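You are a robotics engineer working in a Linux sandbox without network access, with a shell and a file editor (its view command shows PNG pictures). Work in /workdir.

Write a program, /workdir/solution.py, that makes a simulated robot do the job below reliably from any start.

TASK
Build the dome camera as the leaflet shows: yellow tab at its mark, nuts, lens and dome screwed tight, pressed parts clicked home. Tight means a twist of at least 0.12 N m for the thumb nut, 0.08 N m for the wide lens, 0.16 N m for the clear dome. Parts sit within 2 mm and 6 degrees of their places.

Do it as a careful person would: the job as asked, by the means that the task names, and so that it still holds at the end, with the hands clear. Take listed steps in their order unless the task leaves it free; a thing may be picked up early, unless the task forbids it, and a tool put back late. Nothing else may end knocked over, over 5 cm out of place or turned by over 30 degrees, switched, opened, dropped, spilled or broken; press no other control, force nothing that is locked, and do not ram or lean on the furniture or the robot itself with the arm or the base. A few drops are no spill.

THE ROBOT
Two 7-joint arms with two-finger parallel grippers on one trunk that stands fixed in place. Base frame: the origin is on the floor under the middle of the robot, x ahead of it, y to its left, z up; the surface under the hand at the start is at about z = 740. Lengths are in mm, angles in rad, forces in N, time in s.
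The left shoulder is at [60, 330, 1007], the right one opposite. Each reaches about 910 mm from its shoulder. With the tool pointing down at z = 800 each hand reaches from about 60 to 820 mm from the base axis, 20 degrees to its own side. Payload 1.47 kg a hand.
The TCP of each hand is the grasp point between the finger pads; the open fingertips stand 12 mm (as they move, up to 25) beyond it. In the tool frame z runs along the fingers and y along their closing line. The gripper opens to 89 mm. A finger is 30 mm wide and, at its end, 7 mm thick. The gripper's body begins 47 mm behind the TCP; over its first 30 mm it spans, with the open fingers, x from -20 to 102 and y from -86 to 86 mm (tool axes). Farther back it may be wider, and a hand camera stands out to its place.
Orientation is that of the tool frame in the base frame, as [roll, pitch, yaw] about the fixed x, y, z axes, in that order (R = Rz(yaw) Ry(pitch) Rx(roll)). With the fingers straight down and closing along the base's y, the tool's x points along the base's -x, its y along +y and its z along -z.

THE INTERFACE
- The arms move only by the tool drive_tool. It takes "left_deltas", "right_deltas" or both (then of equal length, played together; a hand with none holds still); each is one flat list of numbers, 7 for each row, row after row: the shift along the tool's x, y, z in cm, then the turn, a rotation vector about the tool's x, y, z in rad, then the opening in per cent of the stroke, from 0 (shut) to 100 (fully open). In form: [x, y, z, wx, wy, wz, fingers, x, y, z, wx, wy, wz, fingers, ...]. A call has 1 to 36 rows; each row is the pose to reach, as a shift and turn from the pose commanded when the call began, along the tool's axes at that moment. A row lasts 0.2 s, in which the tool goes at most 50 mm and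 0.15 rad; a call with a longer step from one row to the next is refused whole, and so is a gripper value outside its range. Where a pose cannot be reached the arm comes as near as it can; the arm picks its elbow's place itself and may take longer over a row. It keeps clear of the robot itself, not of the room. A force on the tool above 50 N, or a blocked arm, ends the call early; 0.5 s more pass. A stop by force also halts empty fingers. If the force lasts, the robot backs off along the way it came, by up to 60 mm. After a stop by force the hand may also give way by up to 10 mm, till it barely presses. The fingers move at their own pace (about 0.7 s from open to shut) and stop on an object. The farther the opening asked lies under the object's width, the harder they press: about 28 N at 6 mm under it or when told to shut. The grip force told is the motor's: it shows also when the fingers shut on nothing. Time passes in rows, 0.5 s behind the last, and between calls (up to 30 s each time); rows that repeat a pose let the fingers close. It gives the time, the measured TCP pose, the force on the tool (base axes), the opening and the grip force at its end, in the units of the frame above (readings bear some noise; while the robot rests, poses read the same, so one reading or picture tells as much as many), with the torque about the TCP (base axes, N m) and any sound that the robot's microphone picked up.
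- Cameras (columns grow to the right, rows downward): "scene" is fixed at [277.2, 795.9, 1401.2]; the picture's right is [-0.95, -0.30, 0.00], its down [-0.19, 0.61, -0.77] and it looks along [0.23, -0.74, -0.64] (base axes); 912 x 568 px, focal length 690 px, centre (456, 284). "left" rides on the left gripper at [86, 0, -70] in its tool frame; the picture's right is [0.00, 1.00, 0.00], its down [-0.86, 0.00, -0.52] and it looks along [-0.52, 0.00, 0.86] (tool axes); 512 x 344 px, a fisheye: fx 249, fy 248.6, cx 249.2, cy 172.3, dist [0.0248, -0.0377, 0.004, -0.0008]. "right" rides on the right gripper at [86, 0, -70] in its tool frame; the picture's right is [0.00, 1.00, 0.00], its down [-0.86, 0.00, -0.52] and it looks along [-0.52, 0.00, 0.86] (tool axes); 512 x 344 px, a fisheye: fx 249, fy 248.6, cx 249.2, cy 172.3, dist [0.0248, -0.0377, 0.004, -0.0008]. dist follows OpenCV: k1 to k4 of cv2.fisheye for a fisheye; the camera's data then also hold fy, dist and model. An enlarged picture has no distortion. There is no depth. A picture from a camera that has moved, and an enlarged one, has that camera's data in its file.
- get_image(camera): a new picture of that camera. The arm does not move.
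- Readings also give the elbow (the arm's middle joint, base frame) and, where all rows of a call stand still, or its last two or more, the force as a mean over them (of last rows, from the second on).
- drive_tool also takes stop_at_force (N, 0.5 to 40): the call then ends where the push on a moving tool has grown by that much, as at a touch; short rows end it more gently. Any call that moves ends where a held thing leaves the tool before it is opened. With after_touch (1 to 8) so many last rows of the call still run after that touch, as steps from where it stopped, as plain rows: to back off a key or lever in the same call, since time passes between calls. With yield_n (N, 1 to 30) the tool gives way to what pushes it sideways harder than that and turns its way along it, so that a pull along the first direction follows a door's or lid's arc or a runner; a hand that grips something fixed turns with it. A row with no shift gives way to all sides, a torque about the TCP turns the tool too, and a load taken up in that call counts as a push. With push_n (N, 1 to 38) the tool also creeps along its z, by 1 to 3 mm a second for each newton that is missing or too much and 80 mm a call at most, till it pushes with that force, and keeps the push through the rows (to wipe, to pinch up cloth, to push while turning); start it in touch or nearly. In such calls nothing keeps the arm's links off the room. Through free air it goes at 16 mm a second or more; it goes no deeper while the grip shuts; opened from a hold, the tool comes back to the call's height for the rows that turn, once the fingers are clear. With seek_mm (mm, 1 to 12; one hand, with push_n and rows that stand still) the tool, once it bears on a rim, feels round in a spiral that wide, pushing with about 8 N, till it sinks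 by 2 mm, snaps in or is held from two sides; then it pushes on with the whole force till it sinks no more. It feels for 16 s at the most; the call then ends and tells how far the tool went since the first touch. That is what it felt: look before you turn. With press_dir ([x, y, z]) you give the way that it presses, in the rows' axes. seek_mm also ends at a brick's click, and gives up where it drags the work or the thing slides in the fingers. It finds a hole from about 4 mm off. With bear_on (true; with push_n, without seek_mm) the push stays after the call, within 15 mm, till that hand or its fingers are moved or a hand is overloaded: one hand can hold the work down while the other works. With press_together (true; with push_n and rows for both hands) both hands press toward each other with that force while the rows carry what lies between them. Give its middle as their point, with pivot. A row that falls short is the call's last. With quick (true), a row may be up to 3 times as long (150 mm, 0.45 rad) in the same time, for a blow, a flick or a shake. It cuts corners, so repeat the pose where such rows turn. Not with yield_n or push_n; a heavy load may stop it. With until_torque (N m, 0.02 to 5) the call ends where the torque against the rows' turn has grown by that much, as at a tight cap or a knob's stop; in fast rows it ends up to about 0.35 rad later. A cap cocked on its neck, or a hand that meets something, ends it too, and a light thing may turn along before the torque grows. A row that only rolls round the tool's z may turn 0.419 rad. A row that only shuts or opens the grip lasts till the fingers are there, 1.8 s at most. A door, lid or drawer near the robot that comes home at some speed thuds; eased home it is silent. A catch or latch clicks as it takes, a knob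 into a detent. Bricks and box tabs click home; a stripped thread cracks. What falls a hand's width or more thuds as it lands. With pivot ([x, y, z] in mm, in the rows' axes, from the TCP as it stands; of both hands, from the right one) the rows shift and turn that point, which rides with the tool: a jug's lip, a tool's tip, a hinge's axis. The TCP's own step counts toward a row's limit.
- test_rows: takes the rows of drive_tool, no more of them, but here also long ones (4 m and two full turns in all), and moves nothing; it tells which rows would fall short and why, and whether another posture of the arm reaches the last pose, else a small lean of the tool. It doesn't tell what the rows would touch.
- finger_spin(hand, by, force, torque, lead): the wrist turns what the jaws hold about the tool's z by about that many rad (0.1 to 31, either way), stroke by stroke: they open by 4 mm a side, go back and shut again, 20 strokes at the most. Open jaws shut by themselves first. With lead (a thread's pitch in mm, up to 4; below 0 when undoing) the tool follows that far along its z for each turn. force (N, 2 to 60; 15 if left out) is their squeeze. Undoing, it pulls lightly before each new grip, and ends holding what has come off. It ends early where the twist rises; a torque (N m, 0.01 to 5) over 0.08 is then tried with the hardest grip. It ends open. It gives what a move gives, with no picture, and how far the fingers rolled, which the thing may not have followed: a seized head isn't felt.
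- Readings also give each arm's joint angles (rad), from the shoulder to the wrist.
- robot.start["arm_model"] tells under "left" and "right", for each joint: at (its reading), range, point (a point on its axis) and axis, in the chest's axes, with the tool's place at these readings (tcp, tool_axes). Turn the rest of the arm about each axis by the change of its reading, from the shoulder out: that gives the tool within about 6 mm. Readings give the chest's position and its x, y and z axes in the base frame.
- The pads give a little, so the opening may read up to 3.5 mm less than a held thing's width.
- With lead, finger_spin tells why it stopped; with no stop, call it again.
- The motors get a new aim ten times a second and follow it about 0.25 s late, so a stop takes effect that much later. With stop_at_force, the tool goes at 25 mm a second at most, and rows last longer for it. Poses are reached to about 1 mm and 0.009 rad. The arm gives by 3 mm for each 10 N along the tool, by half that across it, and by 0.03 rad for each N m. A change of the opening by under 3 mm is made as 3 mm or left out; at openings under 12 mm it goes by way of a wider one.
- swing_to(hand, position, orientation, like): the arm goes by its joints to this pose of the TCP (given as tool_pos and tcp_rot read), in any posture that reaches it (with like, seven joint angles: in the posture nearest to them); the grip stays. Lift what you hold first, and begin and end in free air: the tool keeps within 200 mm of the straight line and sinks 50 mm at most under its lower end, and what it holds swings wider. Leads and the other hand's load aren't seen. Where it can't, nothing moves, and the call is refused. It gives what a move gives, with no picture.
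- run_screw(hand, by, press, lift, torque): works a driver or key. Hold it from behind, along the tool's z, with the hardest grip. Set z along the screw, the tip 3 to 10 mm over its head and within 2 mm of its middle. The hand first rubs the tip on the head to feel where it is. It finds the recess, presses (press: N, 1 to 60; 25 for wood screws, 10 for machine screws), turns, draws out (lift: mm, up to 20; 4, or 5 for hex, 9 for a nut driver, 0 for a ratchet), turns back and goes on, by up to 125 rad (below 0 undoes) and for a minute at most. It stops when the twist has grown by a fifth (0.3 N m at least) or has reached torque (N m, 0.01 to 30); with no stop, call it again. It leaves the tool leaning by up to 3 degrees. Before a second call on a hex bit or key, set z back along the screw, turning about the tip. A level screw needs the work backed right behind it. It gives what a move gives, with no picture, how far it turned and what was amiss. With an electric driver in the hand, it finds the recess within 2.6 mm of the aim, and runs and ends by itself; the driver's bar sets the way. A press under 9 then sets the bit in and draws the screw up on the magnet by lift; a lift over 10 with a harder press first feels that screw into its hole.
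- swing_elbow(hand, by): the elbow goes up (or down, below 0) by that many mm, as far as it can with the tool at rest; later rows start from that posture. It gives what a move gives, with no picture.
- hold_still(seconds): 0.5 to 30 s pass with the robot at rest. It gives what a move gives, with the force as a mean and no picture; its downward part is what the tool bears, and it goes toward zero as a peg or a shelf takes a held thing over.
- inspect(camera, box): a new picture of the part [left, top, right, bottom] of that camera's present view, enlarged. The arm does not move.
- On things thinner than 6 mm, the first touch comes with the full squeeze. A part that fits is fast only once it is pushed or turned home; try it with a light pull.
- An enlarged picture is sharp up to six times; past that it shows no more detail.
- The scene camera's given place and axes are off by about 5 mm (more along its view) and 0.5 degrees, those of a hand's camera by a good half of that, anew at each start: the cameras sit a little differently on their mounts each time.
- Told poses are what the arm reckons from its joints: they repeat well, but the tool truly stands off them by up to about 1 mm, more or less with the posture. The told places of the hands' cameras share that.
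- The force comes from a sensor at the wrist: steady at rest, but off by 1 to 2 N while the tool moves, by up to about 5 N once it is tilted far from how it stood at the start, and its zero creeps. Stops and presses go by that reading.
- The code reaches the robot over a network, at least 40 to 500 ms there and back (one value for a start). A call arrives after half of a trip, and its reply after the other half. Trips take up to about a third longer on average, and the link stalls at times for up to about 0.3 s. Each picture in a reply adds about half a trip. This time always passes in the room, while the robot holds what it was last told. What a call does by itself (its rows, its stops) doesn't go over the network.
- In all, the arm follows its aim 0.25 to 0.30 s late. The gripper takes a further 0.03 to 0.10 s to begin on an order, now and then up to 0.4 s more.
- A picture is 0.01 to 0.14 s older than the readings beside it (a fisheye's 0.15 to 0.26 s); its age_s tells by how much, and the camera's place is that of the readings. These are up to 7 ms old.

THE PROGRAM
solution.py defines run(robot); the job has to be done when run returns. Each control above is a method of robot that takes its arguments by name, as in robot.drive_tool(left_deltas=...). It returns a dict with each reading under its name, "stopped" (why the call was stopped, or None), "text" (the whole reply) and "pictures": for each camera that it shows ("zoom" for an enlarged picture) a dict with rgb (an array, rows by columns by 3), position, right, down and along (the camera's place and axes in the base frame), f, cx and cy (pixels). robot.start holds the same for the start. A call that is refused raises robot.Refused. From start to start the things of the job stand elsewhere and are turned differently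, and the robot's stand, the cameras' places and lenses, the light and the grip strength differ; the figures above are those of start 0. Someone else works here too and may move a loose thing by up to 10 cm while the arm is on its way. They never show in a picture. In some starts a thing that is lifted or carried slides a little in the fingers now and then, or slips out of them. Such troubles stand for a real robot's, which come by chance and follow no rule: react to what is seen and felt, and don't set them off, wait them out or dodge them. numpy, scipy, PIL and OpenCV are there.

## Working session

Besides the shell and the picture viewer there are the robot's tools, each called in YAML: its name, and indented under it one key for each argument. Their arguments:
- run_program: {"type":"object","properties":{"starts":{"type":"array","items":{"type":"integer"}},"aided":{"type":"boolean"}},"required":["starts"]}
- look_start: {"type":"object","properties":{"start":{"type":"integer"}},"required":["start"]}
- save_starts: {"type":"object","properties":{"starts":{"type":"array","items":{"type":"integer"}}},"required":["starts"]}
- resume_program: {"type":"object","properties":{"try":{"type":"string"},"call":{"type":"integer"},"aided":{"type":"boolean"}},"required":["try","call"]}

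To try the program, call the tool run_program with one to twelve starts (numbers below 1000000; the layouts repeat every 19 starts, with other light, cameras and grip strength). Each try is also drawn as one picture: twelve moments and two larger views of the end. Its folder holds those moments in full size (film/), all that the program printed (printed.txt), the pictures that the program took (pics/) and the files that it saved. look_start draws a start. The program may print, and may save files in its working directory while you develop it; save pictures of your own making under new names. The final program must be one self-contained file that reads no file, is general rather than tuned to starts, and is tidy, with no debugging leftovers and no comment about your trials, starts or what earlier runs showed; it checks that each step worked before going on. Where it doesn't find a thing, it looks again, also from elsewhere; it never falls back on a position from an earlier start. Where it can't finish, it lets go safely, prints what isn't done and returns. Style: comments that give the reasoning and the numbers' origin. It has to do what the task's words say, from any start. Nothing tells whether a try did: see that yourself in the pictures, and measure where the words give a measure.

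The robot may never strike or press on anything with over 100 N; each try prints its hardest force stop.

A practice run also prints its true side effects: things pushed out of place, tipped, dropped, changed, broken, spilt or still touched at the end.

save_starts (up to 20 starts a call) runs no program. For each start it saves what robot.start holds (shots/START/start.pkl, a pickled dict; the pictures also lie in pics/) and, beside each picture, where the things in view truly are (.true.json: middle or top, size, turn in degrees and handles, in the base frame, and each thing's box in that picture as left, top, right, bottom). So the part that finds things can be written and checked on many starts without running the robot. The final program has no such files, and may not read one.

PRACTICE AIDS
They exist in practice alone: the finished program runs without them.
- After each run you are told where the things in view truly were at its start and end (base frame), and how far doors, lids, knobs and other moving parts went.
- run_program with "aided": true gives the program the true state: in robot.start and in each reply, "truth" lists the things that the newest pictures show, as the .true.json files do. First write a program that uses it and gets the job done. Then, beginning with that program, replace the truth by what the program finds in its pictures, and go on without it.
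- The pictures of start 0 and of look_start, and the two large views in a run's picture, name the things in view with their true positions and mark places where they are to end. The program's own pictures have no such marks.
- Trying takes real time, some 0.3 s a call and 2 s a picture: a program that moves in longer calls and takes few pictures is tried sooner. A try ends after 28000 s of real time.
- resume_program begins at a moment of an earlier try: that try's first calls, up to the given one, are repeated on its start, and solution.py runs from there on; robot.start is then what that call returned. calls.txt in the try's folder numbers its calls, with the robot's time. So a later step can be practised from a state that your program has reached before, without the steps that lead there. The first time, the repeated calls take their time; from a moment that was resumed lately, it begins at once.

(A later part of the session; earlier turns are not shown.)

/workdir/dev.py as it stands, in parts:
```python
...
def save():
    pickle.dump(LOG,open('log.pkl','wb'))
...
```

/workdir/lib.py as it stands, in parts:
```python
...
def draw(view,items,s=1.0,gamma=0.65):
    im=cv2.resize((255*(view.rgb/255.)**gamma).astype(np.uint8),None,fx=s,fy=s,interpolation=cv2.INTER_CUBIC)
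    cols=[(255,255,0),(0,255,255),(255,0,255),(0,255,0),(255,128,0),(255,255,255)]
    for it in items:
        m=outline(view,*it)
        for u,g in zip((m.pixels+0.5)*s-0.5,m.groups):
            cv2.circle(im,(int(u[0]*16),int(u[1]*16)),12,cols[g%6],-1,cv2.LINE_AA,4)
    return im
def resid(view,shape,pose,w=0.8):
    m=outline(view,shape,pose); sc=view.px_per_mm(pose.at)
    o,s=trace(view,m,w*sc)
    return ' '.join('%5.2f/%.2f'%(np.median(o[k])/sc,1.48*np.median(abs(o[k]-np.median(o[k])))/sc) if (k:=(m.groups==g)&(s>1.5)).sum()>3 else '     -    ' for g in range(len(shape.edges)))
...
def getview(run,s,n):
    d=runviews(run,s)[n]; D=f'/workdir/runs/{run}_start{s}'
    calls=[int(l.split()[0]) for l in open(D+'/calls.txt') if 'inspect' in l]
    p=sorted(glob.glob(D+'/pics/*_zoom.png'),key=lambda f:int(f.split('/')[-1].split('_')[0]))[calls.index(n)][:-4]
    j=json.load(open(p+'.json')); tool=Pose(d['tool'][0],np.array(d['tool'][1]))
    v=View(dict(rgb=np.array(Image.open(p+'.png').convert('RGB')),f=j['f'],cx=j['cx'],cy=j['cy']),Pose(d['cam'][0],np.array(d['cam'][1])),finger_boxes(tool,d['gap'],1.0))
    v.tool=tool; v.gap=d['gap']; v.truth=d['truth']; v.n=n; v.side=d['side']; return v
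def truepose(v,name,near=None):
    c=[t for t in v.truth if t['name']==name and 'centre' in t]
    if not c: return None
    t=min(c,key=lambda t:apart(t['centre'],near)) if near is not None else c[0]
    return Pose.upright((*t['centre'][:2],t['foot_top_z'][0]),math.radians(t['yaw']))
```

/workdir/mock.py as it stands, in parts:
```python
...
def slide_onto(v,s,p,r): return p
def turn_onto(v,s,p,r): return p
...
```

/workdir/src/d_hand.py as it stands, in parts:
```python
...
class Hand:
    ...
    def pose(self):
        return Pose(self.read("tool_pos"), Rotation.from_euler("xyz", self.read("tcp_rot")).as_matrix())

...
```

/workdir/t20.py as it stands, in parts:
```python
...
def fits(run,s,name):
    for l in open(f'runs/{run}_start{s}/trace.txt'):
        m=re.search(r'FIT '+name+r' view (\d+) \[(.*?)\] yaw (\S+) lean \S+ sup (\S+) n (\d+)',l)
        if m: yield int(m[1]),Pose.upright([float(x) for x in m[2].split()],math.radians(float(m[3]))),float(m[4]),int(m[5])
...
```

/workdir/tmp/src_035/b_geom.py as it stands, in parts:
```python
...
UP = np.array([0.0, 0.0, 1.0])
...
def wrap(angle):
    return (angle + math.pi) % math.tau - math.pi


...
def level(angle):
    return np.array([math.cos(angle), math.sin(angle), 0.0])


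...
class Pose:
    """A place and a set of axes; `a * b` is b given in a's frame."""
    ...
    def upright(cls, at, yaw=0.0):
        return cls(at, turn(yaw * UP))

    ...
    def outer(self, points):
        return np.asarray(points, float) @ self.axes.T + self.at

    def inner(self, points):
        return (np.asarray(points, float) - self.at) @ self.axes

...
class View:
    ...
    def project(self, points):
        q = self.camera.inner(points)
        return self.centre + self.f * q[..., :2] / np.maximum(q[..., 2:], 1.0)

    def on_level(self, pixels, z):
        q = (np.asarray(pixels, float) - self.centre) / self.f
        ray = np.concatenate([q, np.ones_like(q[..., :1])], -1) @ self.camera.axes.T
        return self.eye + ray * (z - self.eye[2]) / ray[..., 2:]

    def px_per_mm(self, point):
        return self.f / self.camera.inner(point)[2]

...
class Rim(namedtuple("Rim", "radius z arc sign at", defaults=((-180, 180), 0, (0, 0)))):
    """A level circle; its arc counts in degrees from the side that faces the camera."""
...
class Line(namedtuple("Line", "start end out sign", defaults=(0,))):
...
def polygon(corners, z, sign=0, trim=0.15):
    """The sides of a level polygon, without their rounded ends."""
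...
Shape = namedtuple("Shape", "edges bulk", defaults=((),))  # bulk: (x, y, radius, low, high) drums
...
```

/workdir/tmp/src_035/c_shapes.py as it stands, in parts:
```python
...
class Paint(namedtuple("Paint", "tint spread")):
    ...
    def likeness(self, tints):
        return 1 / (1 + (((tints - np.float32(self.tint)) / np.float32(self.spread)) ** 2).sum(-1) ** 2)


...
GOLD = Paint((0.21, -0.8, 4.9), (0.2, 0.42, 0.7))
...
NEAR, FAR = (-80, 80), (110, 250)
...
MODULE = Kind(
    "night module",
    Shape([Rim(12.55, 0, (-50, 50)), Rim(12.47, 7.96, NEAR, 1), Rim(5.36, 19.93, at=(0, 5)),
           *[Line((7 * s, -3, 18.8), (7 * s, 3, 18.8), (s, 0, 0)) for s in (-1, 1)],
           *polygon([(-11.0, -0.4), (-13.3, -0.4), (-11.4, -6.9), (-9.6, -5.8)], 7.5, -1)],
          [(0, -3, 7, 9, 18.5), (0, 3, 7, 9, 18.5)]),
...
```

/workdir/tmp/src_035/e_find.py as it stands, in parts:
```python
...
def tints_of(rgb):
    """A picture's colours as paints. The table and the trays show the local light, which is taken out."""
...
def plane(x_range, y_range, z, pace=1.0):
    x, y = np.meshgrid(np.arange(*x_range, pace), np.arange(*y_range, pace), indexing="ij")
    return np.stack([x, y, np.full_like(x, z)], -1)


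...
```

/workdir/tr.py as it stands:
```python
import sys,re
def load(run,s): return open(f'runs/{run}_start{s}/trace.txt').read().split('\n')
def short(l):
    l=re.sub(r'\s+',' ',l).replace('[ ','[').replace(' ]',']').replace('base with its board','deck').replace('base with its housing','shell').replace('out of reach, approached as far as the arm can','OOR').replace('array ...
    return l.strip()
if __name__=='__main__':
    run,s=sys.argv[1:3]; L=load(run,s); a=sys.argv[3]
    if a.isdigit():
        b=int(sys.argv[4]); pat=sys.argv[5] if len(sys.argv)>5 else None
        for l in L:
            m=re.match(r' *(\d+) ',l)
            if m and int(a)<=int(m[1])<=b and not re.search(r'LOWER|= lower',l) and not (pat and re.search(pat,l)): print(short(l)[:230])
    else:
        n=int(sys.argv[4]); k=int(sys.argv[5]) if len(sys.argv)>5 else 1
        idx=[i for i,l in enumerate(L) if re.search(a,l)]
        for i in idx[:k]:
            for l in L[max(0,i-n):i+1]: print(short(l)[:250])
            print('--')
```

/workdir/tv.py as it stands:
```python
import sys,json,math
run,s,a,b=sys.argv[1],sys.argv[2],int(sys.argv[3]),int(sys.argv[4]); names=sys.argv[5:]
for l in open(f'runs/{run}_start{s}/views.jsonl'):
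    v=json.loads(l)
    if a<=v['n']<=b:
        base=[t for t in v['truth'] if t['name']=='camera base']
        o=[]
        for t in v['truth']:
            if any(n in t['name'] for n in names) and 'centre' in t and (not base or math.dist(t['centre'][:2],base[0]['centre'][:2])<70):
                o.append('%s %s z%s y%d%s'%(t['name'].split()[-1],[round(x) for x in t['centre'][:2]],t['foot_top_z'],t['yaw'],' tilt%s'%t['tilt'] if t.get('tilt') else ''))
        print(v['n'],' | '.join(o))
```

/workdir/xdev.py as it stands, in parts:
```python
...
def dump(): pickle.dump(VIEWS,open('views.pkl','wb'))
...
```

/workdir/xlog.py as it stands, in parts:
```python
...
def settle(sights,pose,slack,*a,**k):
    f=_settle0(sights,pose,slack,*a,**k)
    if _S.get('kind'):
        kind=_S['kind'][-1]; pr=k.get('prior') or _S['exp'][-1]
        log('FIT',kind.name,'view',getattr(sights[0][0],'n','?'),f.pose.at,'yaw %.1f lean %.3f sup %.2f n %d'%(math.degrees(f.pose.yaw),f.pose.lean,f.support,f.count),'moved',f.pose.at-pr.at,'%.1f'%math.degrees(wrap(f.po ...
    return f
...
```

```bash
cd /workdir && python3 tr.py 036 43 737 830 | grep -E "FIT|INSERT|PICK|TROUB" | sed 's/ lean [0-9.]*//; s/ n [0-9]*//' | cut -c1-170; python3 tv.py 036 43 800 920 base module ring lens | cut -c1-200;  python3 tv.py 036 42 800 930 base module ring lens | cut -c1-200
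```

```text
737 1509.3 FIT microphone view 737 [416.4 -106.82 757.26] yaw 77.9 sup 1.00 moved [0.14 -0.28 0.4] -0.0 true-fit [-0.4 -0.18 -0.26] yaw -49.9
737 1509.3 PICK Plan(0.7 right night module[498. 96. 748.] y-0.85 held[0. 0. 36.36] lean0.00 -> ([439.58, -79.85, 781.46]), 1.36))
740 1518.7 FIT night module view 740 [498.51 95.75 748.09] yaw -46.8 sup 0.55 moved [0.72 -0.73 -0.01] 1.8 true-fit [-0.51 -0.75 -0.09] yaw -7.2
744 1527.2 TROUBLE do the right hand was stopped on its way: stopped in row 10 (right hand): the held thing left the tool; the commanded pose is now the measured one
785 1602.1 PICK Plan(2.8 right night module[495. 61. 748.] y-0.34 held[-12. -0. 36.36] lean0.00 -> ([438.92, -80. , 782.76]), 1.35))
788 1619.8 FIT night module view 788 [494.29 60.6 748.03] yaw -17.2 sup 0.59 moved [-0.23 -0.09 -0.36] 2.3 true-fit [-0.29 -1.6 -0.03] yaw -7.8
793 1630.1 FIT night module view 793 [475.35 -87.44 798.26] yaw 77.2 sup 0.67 moved [0.38 0.19 -0.21] 0.0 true-fit [0.65 -0.56 -0.26] yaw -5.2
794 1630.1 FIT deck view 794 [438.77 -79.56 739.88] yaw 77.3 sup 0.74 moved [-0.17 0.41 -1.18] -0.1 true-fit [0.23 -0.44 0.12] yaw 0.7
794 1630.1 INSERT right night module@[0 0 41] [427.01 -77.18 817.85]
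801 1640.7 FIT deck view 801 [439.28 -80.12 739.92] yaw 76.8 sup 0.80 moved [0.51 -0.56 0.04] -0.5 true-fit [0.72 0.12 0.08] yaw 1.2
802 1640.7 FIT night module view 802 [439.09 -79.6 783.99] yaw 75.9 sup 0.64 moved [0.32 -0.05 3.11] -1.4 true-fit [0.91 -0.4 -1.99] yaw -3.9
816 1661.8 FIT deck view 816 [439.76 -79.86 739.8] yaw 76.8 sup 0.79 moved [0.48 0.26 -0.11] -0.0 true-fit [0.24 -0.14 0.2] yaw 1.2
817 1661.8 FIT night module view 817 [439.42 -79.73 781.86] yaw 77.7 sup 0.56 moved [0.15 0.38 0.94] 0.9 true-fit [0.58 -0.27 -0.86] yaw -5.7
817 1661.8 PICK Plan(0.0 right infrared ring[359. -252. 748.] y2.88 held[0. 0. 34.77] lean0.00 -> ([439.76, -79.86, 785.8]), -3.11))
820 1670.9 FIT infrared ring view 820 [359.39 -252.97 747.7] yaw 165.0 sup 0.89 moved [0.32 -0.94 -0.53] 0.0 true-fit [-0.39 -0.03 0.3] yaw -158.0
825 1680.8 FIT infrared ring view 825 [399.4 -80.75 812.53] yaw -178.1 sup 0.84 moved [-0.13 -0.02 -0.18] 0.0 true-fit [-0.4 -0.25 0.47] yaw -157.9
826 1680.8 FIT deck view 826 [440.31 -79.6 739.64] yaw 77.2 sup 0.78 moved [0.55 0.26 -0.16] 0.4 true-fit [-0.31 -0.4 0.36] yaw 0.8
826 1680.8 INSERT right infrared ring@[0 0 45] [440.04 -79.59 821.01]
801 base [440, -80] z[740.0, 765.0] y78 | module [440, -80] z[782.0, 802.0] y72
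802 base [440, -80] z[740.0, 765.0] y78 | module [440, -80] z[782.0, 802.0] y72
816 base [440, -80] z[740.0, 765.0] y78 | module [440, -80] z[781.0, 801.0] y72
817 base [440, -80] z[740.0, 765.0] y78 | module [440, -80] z[781.0, 801.0] y72
820 base [440, -80] z[740.0, 765.0] y78 | module [440, -80] z[781.0, 801.0] y72
825 base [440, -80] z[740.0, 765.0] y78 | module [440, -80] z[781.0, 801.0] y72 | ring [399, -81] z[813.0, 828.0] y24
826 base [440, -80] z[740.0, 765.0] y78 | module [440, -80] z[781.0, 801.0] y72 | ring [399, -81] z[813.0, 828.0] y24
836 base [441, -79] z[740.0, 765.0] y78 | module [441, -79] z[781.0, 801.0] y72 | ring [441, -79] z[786.0, 801.0] y24
837 base [441, -79] z[740.0, 765.0] y78 | module [441, -79] z[781.0, 801.0] y72 | ring [441, -79] z[786.0, 801.0] y24
851 base [440, -80] z[740.0, 765.0] y78 | module [440, -80] z[781.0, 801.0] y72 | ring [440, -80] z[785.0, 800.0] y24
852 base [440, -80] z[740.0, 765.0] y78 | module [440, -80] z[781.0, 801.0] y72 | ring [440, -80] z[785.0, 800.0] y24
854 base [440, -80] z[740.0, 765.0] y78 | module [440, -80] z[781.0, 801.0] y72 | ring [440, -80] z[785.0, 800.0] y24
861 base [440, -80] z[740.0, 765.0] y78 | module [440, -80] z[781.0, 801.0] y72 | ring [440, -80] z[785.0, 800.0] y24 | lens [404, -67] z[812.0, 825.0] y-175
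862 base [440, -80] z[740.0, 765.0] y78 | module [440, -80] z[781.0, 801.0] y72 | ring [440, -80] z[785.0, 800.0] y24 | lens [404, -67] z[812.0, 825.0] y-175
872 base [440, -80] z[740.0, 765.0] y78 | module [440, -80] z[781.0, 801.0] y72 | ring [440, -80] z[785.0, 800.0] y24 | lens [440, -80] z[795.0, 808.0] y134
873 base [440, -80] z[740.0, 765.0] y78 | module [440, -80] z[781.0, 801.0] y72 | ring [440, -80] z[785.0, 800.0] y24 | lens [440, -80] z[795.0, 808.0] y134
913 base [441, -80] z[740.0, 765.0] y93 | module [441, -80] z[781.0, 801.0] y87 | ring [441, -80] z[785.0, 800.0] y34 | lens [441, -80] z[794.0, 807.0] y-166
914 base [441, -80] z[740.0, 765.0] y93 | module [441, -80] z[781.0, 801.0] y87 | ring [441, -80] z[785.0, 800.0] y34 | lens [441, -80] z[794.0, 807.0] y-166
810 base [583, -64] z[740.0, 765.0] y69 | module [584, -64] z[782.0, 802.0] y65
811 base [583, -64] z[740.0, 765.0] y69 | module [584, -64] z[782.0, 802.0] y65
826 base [584, -64] z[740.0, 765.0] y69 | module [584, -64] z[781.0, 801.0] y65
827 base [584, -64] z[740.0, 765.0] y69 | module [584, -64] z[781.0, 801.0] y65
830 base [584, -64] z[740.0, 765.0] y69 | module [584, -64] z[781.0, 801.0] y65
835 base [584, -64] z[740.0, 765.0] y69 | module [584, -64] z[781.0, 801.0] y65 | ring [547, -81] z[812.0, 827.0] y-79
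836 base [584, -64] z[740.0, 765.0] y69 | module [584, -64] z[781.0, 801.0] y65 | ring [547, -81] z[812.0, 827.0] y-79
844 base [584, -64] z[740.0, 765.0] y69 | module [584, -64] z[781.0, 801.0] y65 | ring [584, -63] z[786.0, 801.0] y-80
845 base [584, -64] z[740.0, 765.0] y69 | module [584, -64] z[781.0, 801.0] y65 | ring [584, -63] z[786.0, 801.0] y-80
858 base [583, -64] z[740.0, 765.0] y68 | module [583, -64] z[781.0, 801.0] y65 | ring [583, -64] z[785.0, 800.0] y-81
859 base [583, -64] z[740.0, 765.0] y68 | module [583, -64] z[781.0, 801.0] y65 | ring [583, -64] z[785.0, 800.0] y-81
861 base [583, -64] z[740.0, 765.0] y68 | module [583, -64] z[781.0, 801.0] y65 | ring [583, -64] z[785.0, 800.0] y-81
866 base [583, -64] z[740.0, 765.0] y68 | module [583, -64] z[781.0, 801.0] y65 | ring [583, -64] z[785.0, 800.0] y-81 | lens [550, -48] z[814.0, 827.0] y-24
867 base [583, -64] z[740.0, 765.0] y68 | module [583, -64] z[781.0, 801.0] y65 | ring [583, -64] z[785.0, 800.0] y-81 | lens [550, -48] z[814.0, 827.0] y-24
878 base [583, -64] z[740.0, 765.0] y68 | module [584, -64] z[781.0, 801.0] y65 | ring [584, -64] z[785.0, 800.0] y-81 | lens [584, -64] z[795.0, 808.0] y-75
879 base [583, -64] z[740.0, 765.0] y68 | module [584, -64] z[781.0, 801.0] y65 | ring [584, -64] z[785.0, 800.0] y-81 | lens [584, -64] z[795.0, 808.0] y-75
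926 base [585, -65] z[740.0, 765.0] y69 | module [585, -65] z[781.0, 801.0] y66 | ring [585, -65] z[785.0, 800.0] y-85 | lens [585, -65] z[794.0, 807.0] y-28
927 base [585, -65] z[740.0, 765.0] y69 | module [585, -65] z[781.0, 801.0] y66 | ring [585, -65] z[785.0, 800.0] y-85 | lens [585, -65] z[794.0, 807.0] y-28
929 base [585, -65] z[740.0, 765.0] y69 | module [585, -65] z[781.0, 801.0] y66 | ring [585, -65] z[785.0, 800.0] y-85 | lens [585, -65] z[794.0, 807.0] y-28
```

```bash
cd /workdir && cat > t25.py <<'E'
from t20 import *
ims=[]
for s,ns in ((43,(740,788,793,802)),(42,range(789,812)),(46,range(845,866))):
    for n,p,sup,c in fits('036',s,'night module'):
        if n in ns:
            v=getview('036',s,n); t=truepose(v,'night module'); im=draw(v,[(MODULE.shape,p)],1.5,0.55)
            u=v.project(p.at+9*UP)*1.5; h=int(20*v.px_per_mm(p.at)*1.5)
            im=cv2.getRectSubPix(im,(2*h,2*h),(float(u[0]),float(u[1]))); ims.append(cv2.resize(im,(400,400),interpolation=cv2.INTER_AREA)); print(s,n,'%.0f'%math.degrees(wrap(t.yaw-p.yaw)),p.inner(v.eye))
ims+=[ims[0]*0]*3
Image.fromarray(np.vstack([np.hstack(ims[i:i+4]) for i in (0,4,8)])).save('tmp/m.png')
E
python3 t25.py
```

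```text
43 740 -7 [  2.45  87.39 146.18]
43 788 -8 [  7.24  98.64 148.08]
43 793 -5 [  1.04  99.29 103.52]
43 802 -4 [ -0.07  51.44 122.75]
42 792 -7 [ 14.32  85.84 145.36]
42 798 -6 [ -2.9   89.82 103.88]
42 811 -4 [ -1.35  46.6  120.76]
46 847 -0 [  6.88 -84.21 145.83]
46 852 -0 [  1.95 -86.36 102.59]
46 863 -0 [  1.41 -51.11 121.93]
```

View /workdir/tmp/m.png

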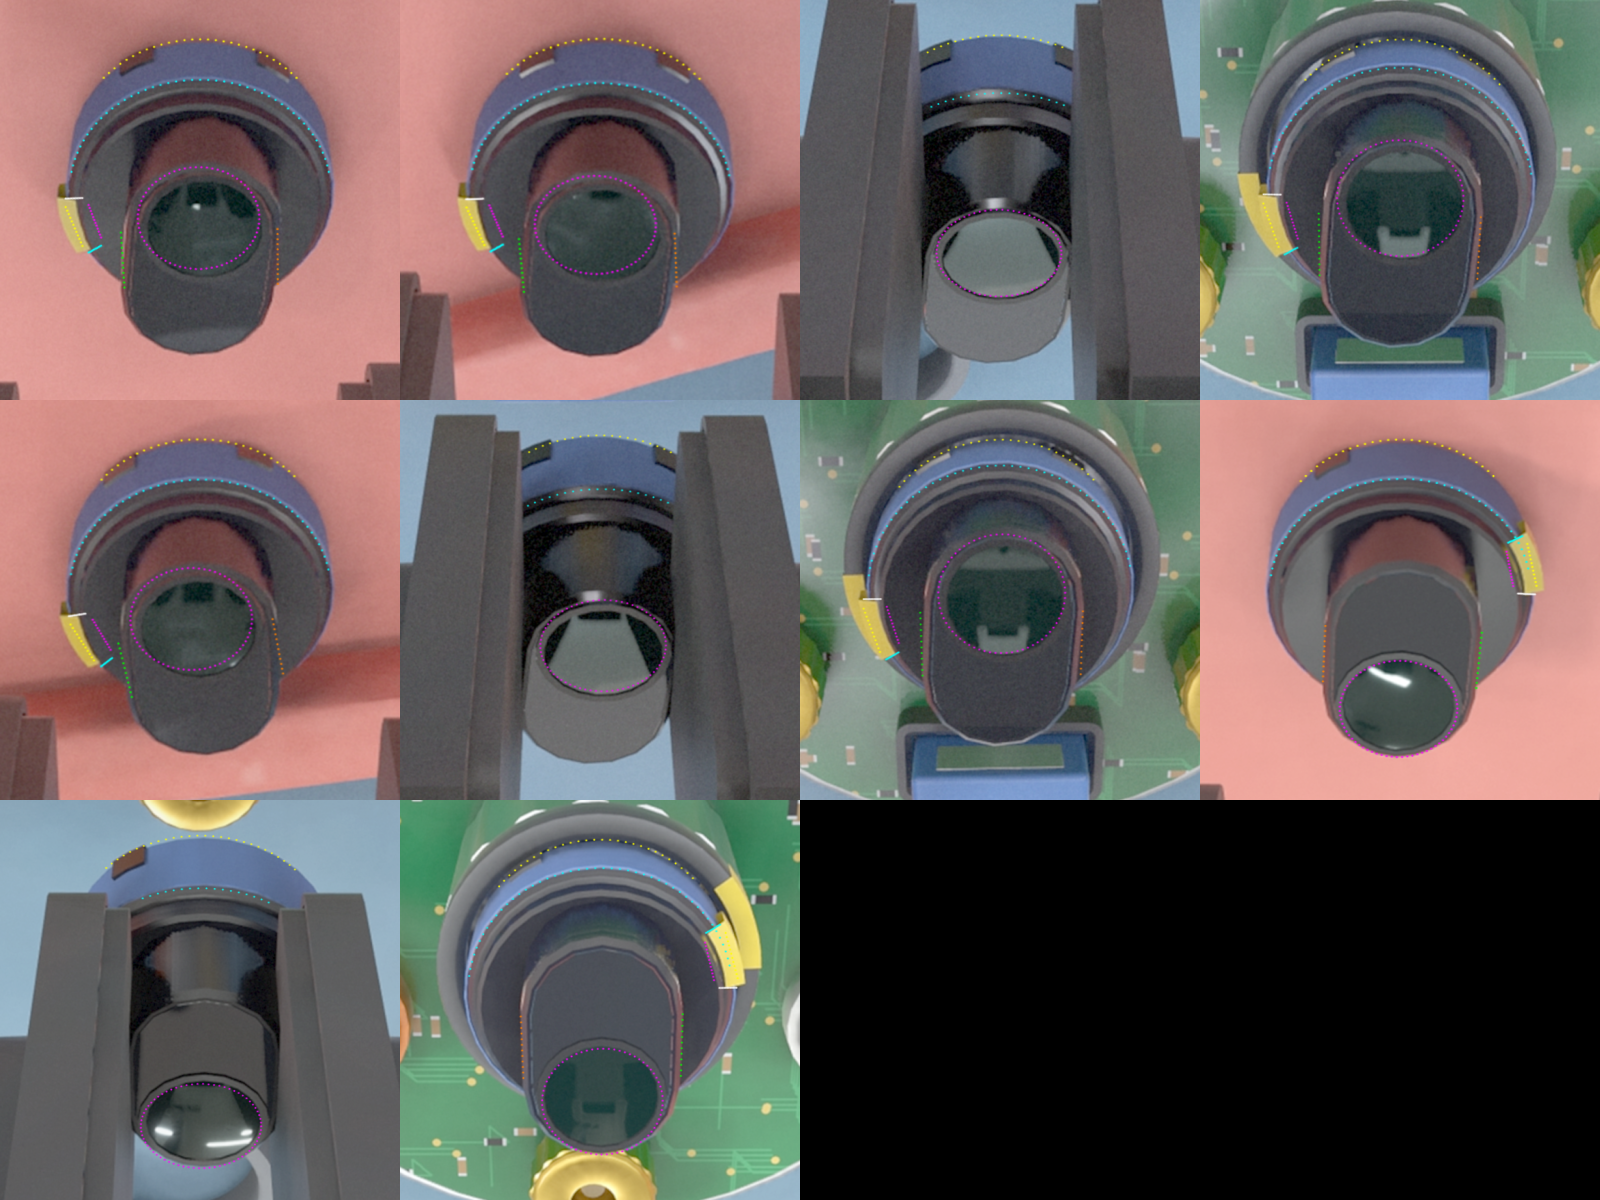

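```bash
cd /workdir && cat > t26.py <<'E'
from t20 import *
rims=Shape(MODULE.shape.edges[:2]+[Rim(12.5,7.9,(-180,180))][:0],MODULE.shape.bulk)
data=[]
for s in (39,41,42,43,45,46):
    for n,p,sup,c in fits('036',s,'night module'):
        if p.at[2]<760:
            v=getview('036',s,n); t=truepose(v,'night module')
            f=settle([(v,rims)],Pose.upright(p.at,t.yaw),(5,5,0.3,1e-3,1e-3,1e-3)); data.append((v,f.pose)); print(s,n,f.pose.at-p.at,f.support,f.pose.inner(v.eye))
rows=[]
for z in (8,19):
    cells=plane((-17,17),(-17,17),z,0.125); ims=[]
    for v,p in data:
        im=cv2.remap(v.rgb,v.project(p.outer(cells)).astype(np.float32),None,cv2.INTER_CUBIC); im=(255*(im/255.)**0.55).astype(np.uint8).transpose(1,0,2)[::-1].copy()
        for k in range(-15,16,5):
            u=int((k+17)*8); im[u,::4]=255; im[::4,u]=255
        ims.append(im)
    rows.append(np.hstack(ims))
Image.fromarray(np.vstack(rows)).save('tmp/m.png')
# centroid of yellow by triangulation
A=[];b=[]
for v,p in data:
    m=(GOLD.likeness(tints_of(v.rgb))>0.3)&(v.rgb[...,1]>110); 
    ys,xs=np.nonzero(m); q=p.inner(v.on_level(np.c_[xs,ys],p.at[2]+8)); q=q[np.hypot(q[:,0]+12,q[:,1]+3)<7]
    ang=np.degrees(np.arctan2(q[:,1],q[:,0]))%360; r=np.hypot(q[:,0],q[:,1])
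    print(len(q),np.percentile(ang,[1,50,99]),np.percentile(r,[2,50,98]),p.inner(v.eye))
pickle.dump([(v.n,p.at,p.yaw) for v,p in data],open('tmp/mod.pkl','wb'))
E
python3 t26.py
```

```text
39 1012 [ 0.05  0.04 -0.  ] 0.868421052631579 [  0.05 -76.73 144.13]
41 719 [ 0.01 -0.06 -0.01] 0.7236842105263158 [ -1.92 -84.25 148.9 ]
42 792 [0.02 0.01 0.01] 0.8421052631578947 [  3.01  86.96 145.35]
43 740 [0.02 0.01 0.01] 0.7763157894736842 [ -8.52  86.98 146.17]
43 788 [0.02 0.01 0.01] 0.881578947368421 [ -6.23  98.7  148.06]
45 1138 [ 0.05 -0.02  0.01] 0.9210526315789473 [  7.87 -86.9  155.92]
46 847 [-0.03  0.03  0.01] 0.8947368421052632 [  7.28 -84.19 145.81]
959 [184.31 198.7  212.14] [11.88 12.85 13.71] [  0.05 -76.73 144.13]
337 [184.7  192.22 209.51] [12.1  12.93 13.53] [ -1.92 -84.25 148.9 ]
499 [187.84 198.14 214.85] [12.18 13.01 13.69] [  3.01  86.96 145.35]
672 [188.27 200.88 215.18] [12.13 13.01 13.74] [ -8.52  86.98 146.17]
590 [188.02 200.47 215.16] [12.13 13.03 13.76] [ -6.23  98.7  148.06]
700 [185.08 198.73 211.68] [11.94 12.83 13.63] [  7.87 -86.9  155.92]
888 [184.62 199.05 212.53] [11.88 12.84 13.72] [  7.28 -84.19 145.81]
```

View /workdir/tmp/m.png

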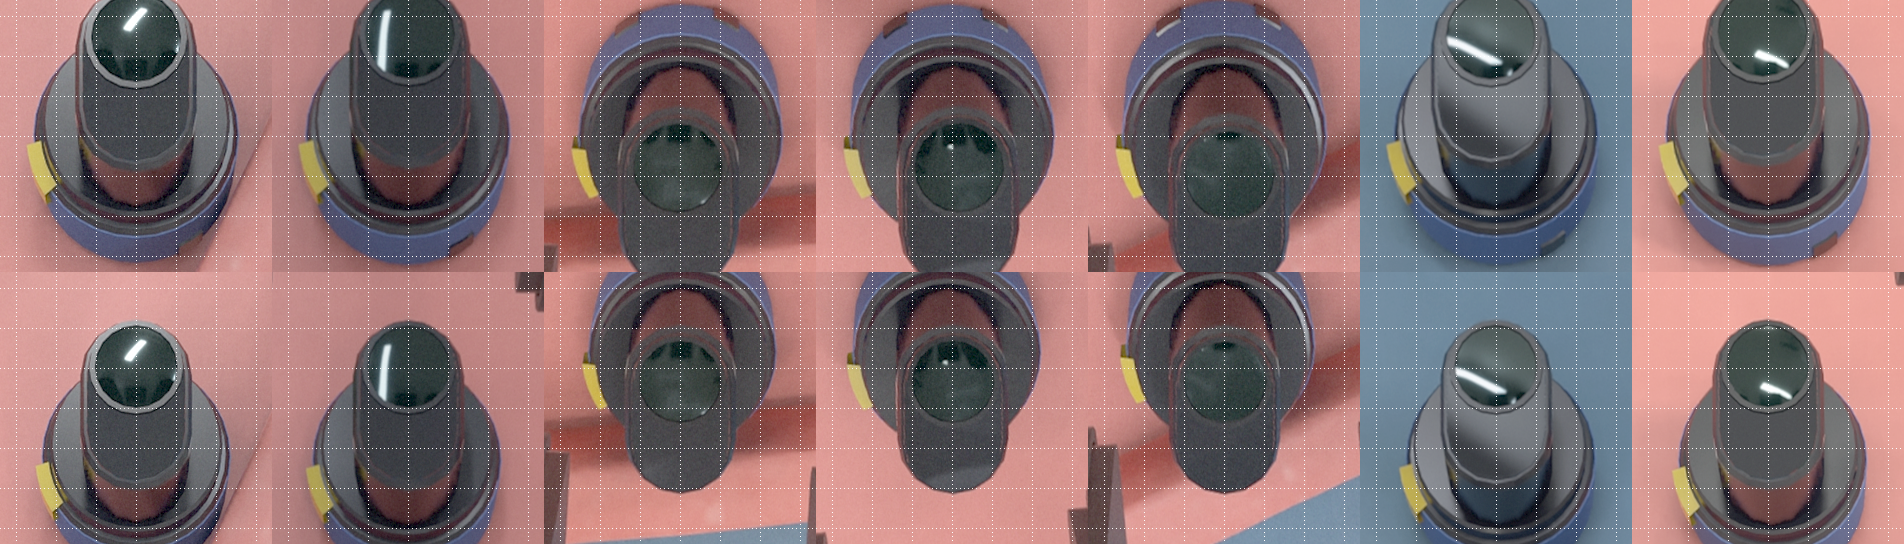

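```bash
cd /workdir && cat > t27.py <<'E'
from t20 import *
def tab(r0,r1,a0,a1,z):
    P=lambda r,a:(r*level(math.radians(a)))[:2]
    return polygon([P(r0,a0),P(r1,a0),P(r1,(a0+a1)/2),P(r1,a1),P(r0,a1),P(r0,(a0+a1)/2)],z)
new=Shape([Rim(12.55, 0, (-50, 50)), Rim(12.47, 7.96, NEAR, 1), Rim(5.36, 19.93, at=(0, 5)),Rim(6.3,19.9,FAR,at=(0,5)),Rim(6.8,19,(125,235),1,(0,-3.7)),
           *[Line((6.8 * s, -3, 18.8), (6.8 * s, 3, 18.8), (s, 0, 0)) for s in (-1, 1)],*tab(12,13.75,186.3,213.6,8.63)],MODULE.shape.bulk)
for s in (39,41,42,43,45,46):
    for n,p,sup,c in fits('036',s,'night module'):
        v=getview('036',s,n); t=truepose(v,'night module'); o=[]
        for d in (-0.12,0.1):
            q=Pose.upright((*p.at[:2],t.at[2]),t.yaw+d); q=slide_onto(v,new,q,2); q=turn_onto(v,new,q,0.3)
            f=settle([(v,new)],q,(5,5,0.4,1e-3,1e-3,0.1)); o.append('%5.1f %.2f'%(math.degrees(wrap(t.yaw-f.pose.yaw)),f.support))
        print(s,'%4d'%n,int(p.at[2]),'+' if p.inner(v.eye)[1]>0 else '-',*o,'|',re.sub(r'/[\d.]+| {4}','',resid(v,new,Pose.upright(f.pose.at,t.yaw))))
E
python3 t27.py
```

```text
39 1012 747 -   0.6 0.73   0.6 0.72 | -0.23 -0.06 -0.30 -0.69 -0.15  0.35  0.08  0.18  0.15  0.16 -0.04  0.05 -0.01
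39 1018 796 -   7.9 0.63  -0.7 0.58 | -0.33  0.00  0.01 -0.73 -0.39  -  -  -  -  -  0.17  -  -
39 1028 781 -  -0.1 0.72  -0.1 0.72 | -0.28  0.02  0.16 -0.48  0.26  0.33  0.07  0.05  0.06  0.16  0.07  0.04 -0.00
39 1044 781 -   0.2 0.64   0.2 0.63 | -0.34 -0.02  0.18 -0.57  0.22  0.29  0.10  0.13  0.04  0.26  0.01  0.07  0.02
41  719 747 -   0.3 0.67   0.3 0.67 | -0.22 -0.03  0.00 -0.45 -0.43  0.19  0.20  0.17  0.12  0.12  0.02  0.13  0.06
41  724 796 -  13.6 0.62  -8.6 0.52 | -0.32 -0.50  0.09  0.02 -0.33 -0.27  -  -  -  -  -  -  -
41  735 782 -  -0.5 0.71  -0.5 0.71 | -0.14  0.02  0.18 -0.11 -0.08  0.26  0.13 -0.01  0.02  0.19  0.19  0.10  0.07
41  752 780 -  -0.2 0.60  -0.2 0.60 | -0.64 -0.02  0.08 -0.44  -  0.29  0.11  0.05  0.05  0.22  0.13  0.06  0.02
42  792 748 +   0.5 0.76   0.4 0.75 |  0.04  0.05  0.35 -0.33  0.07 -0.18  0.07  0.17 -0.08 -0.13  0.00 -0.25 -0.00
42  798 797 +   0.3 0.67   0.2 0.66 |  0.07  0.50 -0.04 -0.63  0.04  -  -  -  -  -  -  -  -
42  811 784 +  -0.1 0.70  -0.1 0.68 | -0.13  0.01  0.29 -0.32  0.02  0.20 -0.24  0.05  0.66  0.20  0.14 -0.04  0.07
42  827 782 +  -0.4 0.69  -0.4 0.68 | -0.50  0.00  0.29 -0.27  0.02  0.33 -0.00 -0.01  0.13  0.04  0.19  0.04  0.08
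43  740 748 +   0.2 0.80   0.2 0.80 | -0.05  0.03  0.21 -0.20  0.11  0.09 -0.51  0.11 -0.03 -0.11  0.02 -0.12  0.04
43  788 748 +   0.5 0.73   0.5 0.74 | -0.05  0.03  0.28 -0.25  0.11  0.20 -0.30  0.18 -0.06 -0.13 -0.03 -0.18  0.03
43  793 798 +  -1.4 0.63  -1.0 0.61 | -0.02  0.47 -0.10 -0.66  0.03  -  -  -  -  -  -  -  -
43  802 783 +  -0.2 0.68  -0.2 0.68 | -0.26  0.01  0.14 -0.32  0.02  0.18 -0.23  0.05 -0.07  0.65  0.13 -0.05  0.05
43  817 781 +   0.1 0.67   0.1 0.66 | -0.18 -0.01  0.17 -0.28 -0.01 -0.40 -0.28  0.02 -0.09  0.72  0.60 -0.06  0.09
45 1138 739 -   0.3 0.70   0.3 0.69 |  0.07 -0.05 -0.02 -0.76  0.17  0.25  0.10  0.17  0.07  0.12  0.03  0.12  0.04
45 1143 795 -  14.1 0.60 -12.7 0.56 | -0.24 -0.60  0.20  0.01 -0.43 -0.50  -  -  -  -  -  -  -
45 1152 781 -  -0.2 0.63  -0.1 0.64 | -0.37 -0.00  0.12 -0.40  -  0.30  0.16  0.08  0.06  0.24  0.12  0.10  0.05
45 1165 781 -  -0.2 0.62  -0.2 0.60 | -0.33 -0.02  0.17 -0.42  -  0.31  0.10  0.05  0.04  0.22  0.14  0.08  0.04
46  847 747 -  -0.3 0.69  -0.3 0.69 | -0.01 -0.02 -0.01 -0.75 -0.35  0.27  0.15  0.04  0.10  0.15  0.11  0.10  0.01
46  852 796 -  14.9 0.53  -9.1 0.51 | -0.19 -0.40 -0.14 -0.33 -0.49 -0.18  -  -  -  -  -  -  -
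46  863 782 -   0.6 0.70   0.6 0.70 | -0.20 -0.02  0.05 -0.39  -  0.32  0.20  0.22  0.09  0.23 -0.06  0.08  0.01
46  879 781 -   0.1 0.66   0.1 0.68 | -0.35 -0.05  0.11 -0.48  -  0.07  0.14  0.11  0.07  0.21  0.06  0.06  0.01
```

```bash
cd /workdir && python3 tr.py 036 46 936 975 | cut -c1-150; python3 tv.py 036 46 930 1035 base ring lens
```

```text
936 1671.3 FIT deck view 936 [577.34 43.78 739.49] yaw 101.6 lean 0.000 sup 0.70 n 226 moved [-0.19 -0.65 0.02] 0.6 true-fit [0.66 0.22 0.51] yaw -0.6
937 1671.3 FIT wide lens view 937 [577.13 44.14 794.58] yaw 101.6 lean 0.003 sup 0.77 n 170 moved [-0.4 -0.29 1.61] 0.6 true-fit [0.87 -0.14 0.42] yaw
937 1671.3 = standing_proud 1.593
937 1671.3 PRESENT right wide lens@[0. 0. 53.5]
938 1674.1 . R 8 [577. 44.7 841.8] y2.41 l0.00 w1.35 s-0.00 g38.0/0 [-1.2 0.5 -1.]
938 1674.1 CLOSE_ON right [577.34 43.78 823.56] 30
939 1675.1 . R 2 [576.6 43.9 841.8] y2.42 l0.00 w1.34 s-0.00 g38.0/0 [-1.3 0.5 -0.8]
940 1676.8 . R 5 [578.2 42.9 823.8] y2.41 l0.01 w1.35 s-0.01 g38.0/0 [-1.3 0.4 -0.7] stop_=4
941 1678.0 . R 3 [577.3 43.7 823.9] y2.42 l0.00 w1.34 s-0.00 g38.0/0 [-1.2 0.2 -0.8]
942 1679.0 . R 1 [577.4 43.8 824.] y2.42 l0.00 w1.34 s-0.00 g30.0/28 [-1. 0.4 -0.7]
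942 1679.0 RUN_DOWN right wide lens@[0. 0. 53.5] 1.593
943 1681.0 . R 6 [577.4 43.7 823.1] y-2.77 l0.00 w0.34 s0.09 g36.0/0 [-1.2 0.2 -0.9]
944 1682.7 . R 9 [577.1 44. 823.1] y-3.05 l0.00 w0.60 s0.06 g29.5/28 [-1.7 1.2 -0.1] until=0.05 STOP row 5: torque
945 1684.3 . R 4 [577.4 43.5 823.2] y-2.77 l0.00 w0.34 s0.09 g35.5/0 [-1.2 0.3 -0.9]
946 1687.7 . R 9 [577.2 43.3 823.2] y1.32 l0.00 w2.35 s-0.10 g29.5/27 [-1.5 -1.7 0.3] until=0.05
947 1690.3 . R 9 [577.1 45.1 823.9] y-2.77 l0.00 w0.34 s0.08 g35.5/0 [-1.2 0.4 -0.8]
948 1693.2 . R 9 [577.1 43.8 823.4] y1.71 l0.01 w1.99 s-0.07 g30.0/28 [-1.2 0.9 -0.1] until=0.05 STOP row 9: torque
949 1695.6 . R 8 [577.4 43.4 823.] y-2.76 l0.00 w0.33 s0.08 g36.0/0 [-1.2 0.4 -0.7]
950 1698.4 . R 9 [577.1 43.5 823.2] y2.25 l0.00 w1.49 s-0.03 g29.2/28 [-1.1 1.1 0.1] until=0.05 STOP row 7: torque
951 1700.6 . R 7 [577.8 43.7 823.7] y-2.77 l0.00 w0.33 s0.08 g36.5/0 [-1.2 0.4 -0.6]
952 1704.4 . R 9 [577.2 42.4 823.4] y1.31 l0.00 w2.34 s-0.11 g29.5/28 [-1.4 -1.2 0.4] until=0.05
953 1707.0 . R 9 [577.4 44.7 823.7] y-2.76 l0.01 w0.32 s0.07 g36.0/0 [-1.4 0.3 -0.8]
954 1709.2 . R 9 [577.5 44.3 823.6] y3.11 l0.01 w0.70 s0.04 g30.0/28 [-1.5 0.5 0.5] until=0.05 STOP row 5: torque
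955 1711.0 . R 5 [577.9 44.1 823.7] y-2.77 l0.00 w0.33 s0.07 g36.0/0 [-1.4 0.4 -0.7]
956 1714.4 . R 9 [576.9 42.9 823.2] y1.31 l0.00 w2.34 s-0.11 g29.5/28 [-0.6 1.2 0.4] until=0.05
957 1717.0 . R 9 [576.9 43.7 823.1] y-2.76 l0.01 w0.32 s0.07 g35.5/0 [-1.4 0.4 -0.7]
958 1720.4 . R 9 [577. 43.2 822.9] y1.31 l0.01 w2.33 s-0.12 g30.0/28 [-1.7 -1.7 -0.2] until=0.05
959 1723.0 . R 9 [578. 45. 823.9] y-2.76 l0.00 w0.32 s0.07 g36.0/0 [-1.2 0.4 -0.7]
960 1726.6 . R 9 [576.8 42.8 823.7] y1.32 l0.01 w2.33 s-0.11 g29.5/28 [-3.6 0.9 1.8] until=0.05
961 1729.3 . R 9 [578.2 43.1 823.4] y-2.77 l0.00 w0.32 s0.07 g35.5/0 [-1.2 0.3 -0.7]
962 1732.7 . R 9 [577.3 42.1 823.5] y1.31 l0.00 w2.33 s-0.12 g29.5/28 [0.3 -0.8 1.2] until=0.05
963 1735.3 . R 9 [576.3 45. 822.3] y-2.77 l0.01 w0.33 s0.07 g36.5/0 [-1.1 0.2 -0.6]
964 1738.1 . R 9 [577.5 44.3 822.] y1.93 l0.01 w1.76 s-0.07 g29.5/27 [-0.8 -0.1 -0.1] until=0.05 STOP row 8: torque
964 1738.1 TIGHTEN right wide lens@[0. 0. 53.5]
965 1740.1 . R 6 [585.3 40.7 823.4] y2.77 l0.00 w1.00 s0.01 g36.5/0 [-1.5 0.3 -0.8]
965 1740.1 twist 0.008
966 1741.1 . R 1 [585.3 40.7 823.4] y2.76 l0.00 w1.00 s0.01 g30.0/28 [-1.4 0.5 -0.7]
966 1741.1 HOLD_DOWN left -0.724 wide lens@[0. 0. 53.5]
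967 1747.0 . L 24 [379.7 379.4 979.8] y0.85 l0.79 w-2.22 s0.23 g0.0/22 [0.1 0.8 -0.8]
968 1750.0 . L 12 [503. 108.7 858.2] y0.85 l0.79 w-1.89 s-0.06 g0.0/22 [-0.1 0.8 -0.7]
969 1751.6 . L 5 [543.1 74.9 812.5] y0.85 l0.79 w-2.10 s-0.29 g0.0/22 [-0.1 0.6 -0.9]
970 1752.8 . L 3 [546.2 70.2 808.1] y0.85 l0.79 w-2.11 s-0.30 g0.0/22 [0. 0.7 -0.9] stop_=6
971 1755.3 . L 11 [546. 71.4 801.1] y0.85 l0.79 w-2.12 s-0.32 g0.0/23 [0.1 0.6 0.] stop_=4 STOP row 9: force
972 1757.1 . L 6 [547.7 69.4 791.6] y0.84 l0.80 w-2.14 s-0.33 g0.0/22 [-6.4 4.8 14.6] push_=18 bear_=True
973 1758.7 . R 5 [584. 37.4 823.4] y2.42 l0.01 w1.32 s-0.02 g30.0/28 [1.7 0. -0.8]
973 1758.7 twist 0.051
974 1760.3 . R 5 [582. 36.9 823.5] y2.19 l0.01 w1.52 s-0.04 g30.0/28 [1.4 0.1 -0.8]
974 1760.3 twist 0.060
975 1762.0 . R 5 [581.4 36.5 823.3] y2.07 l0.00 w1.63 s-0.05 g29.5/28 [1. 0.1 -0.8]
975 1762.0 twist 0.108
936 base [578, 44] z[740.0, 765.0] y101 | ring [578, 44] z[785.0, 800.0] y86 | lens [578, 44] z[795.0, 808.0] y-105
937 base [578, 44] z[740.0, 765.0] y101 | ring [578, 44] z[785.0, 800.0] y86 | lens [578, 44] z[795.0, 808.0] y-105
1032 base [572, 45] z[740.0, 765.0] y106 | ring [572, 45] z[785.0, 800.0] y-61 | lens [572, 45] z[794.0, 807.0] y108
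```

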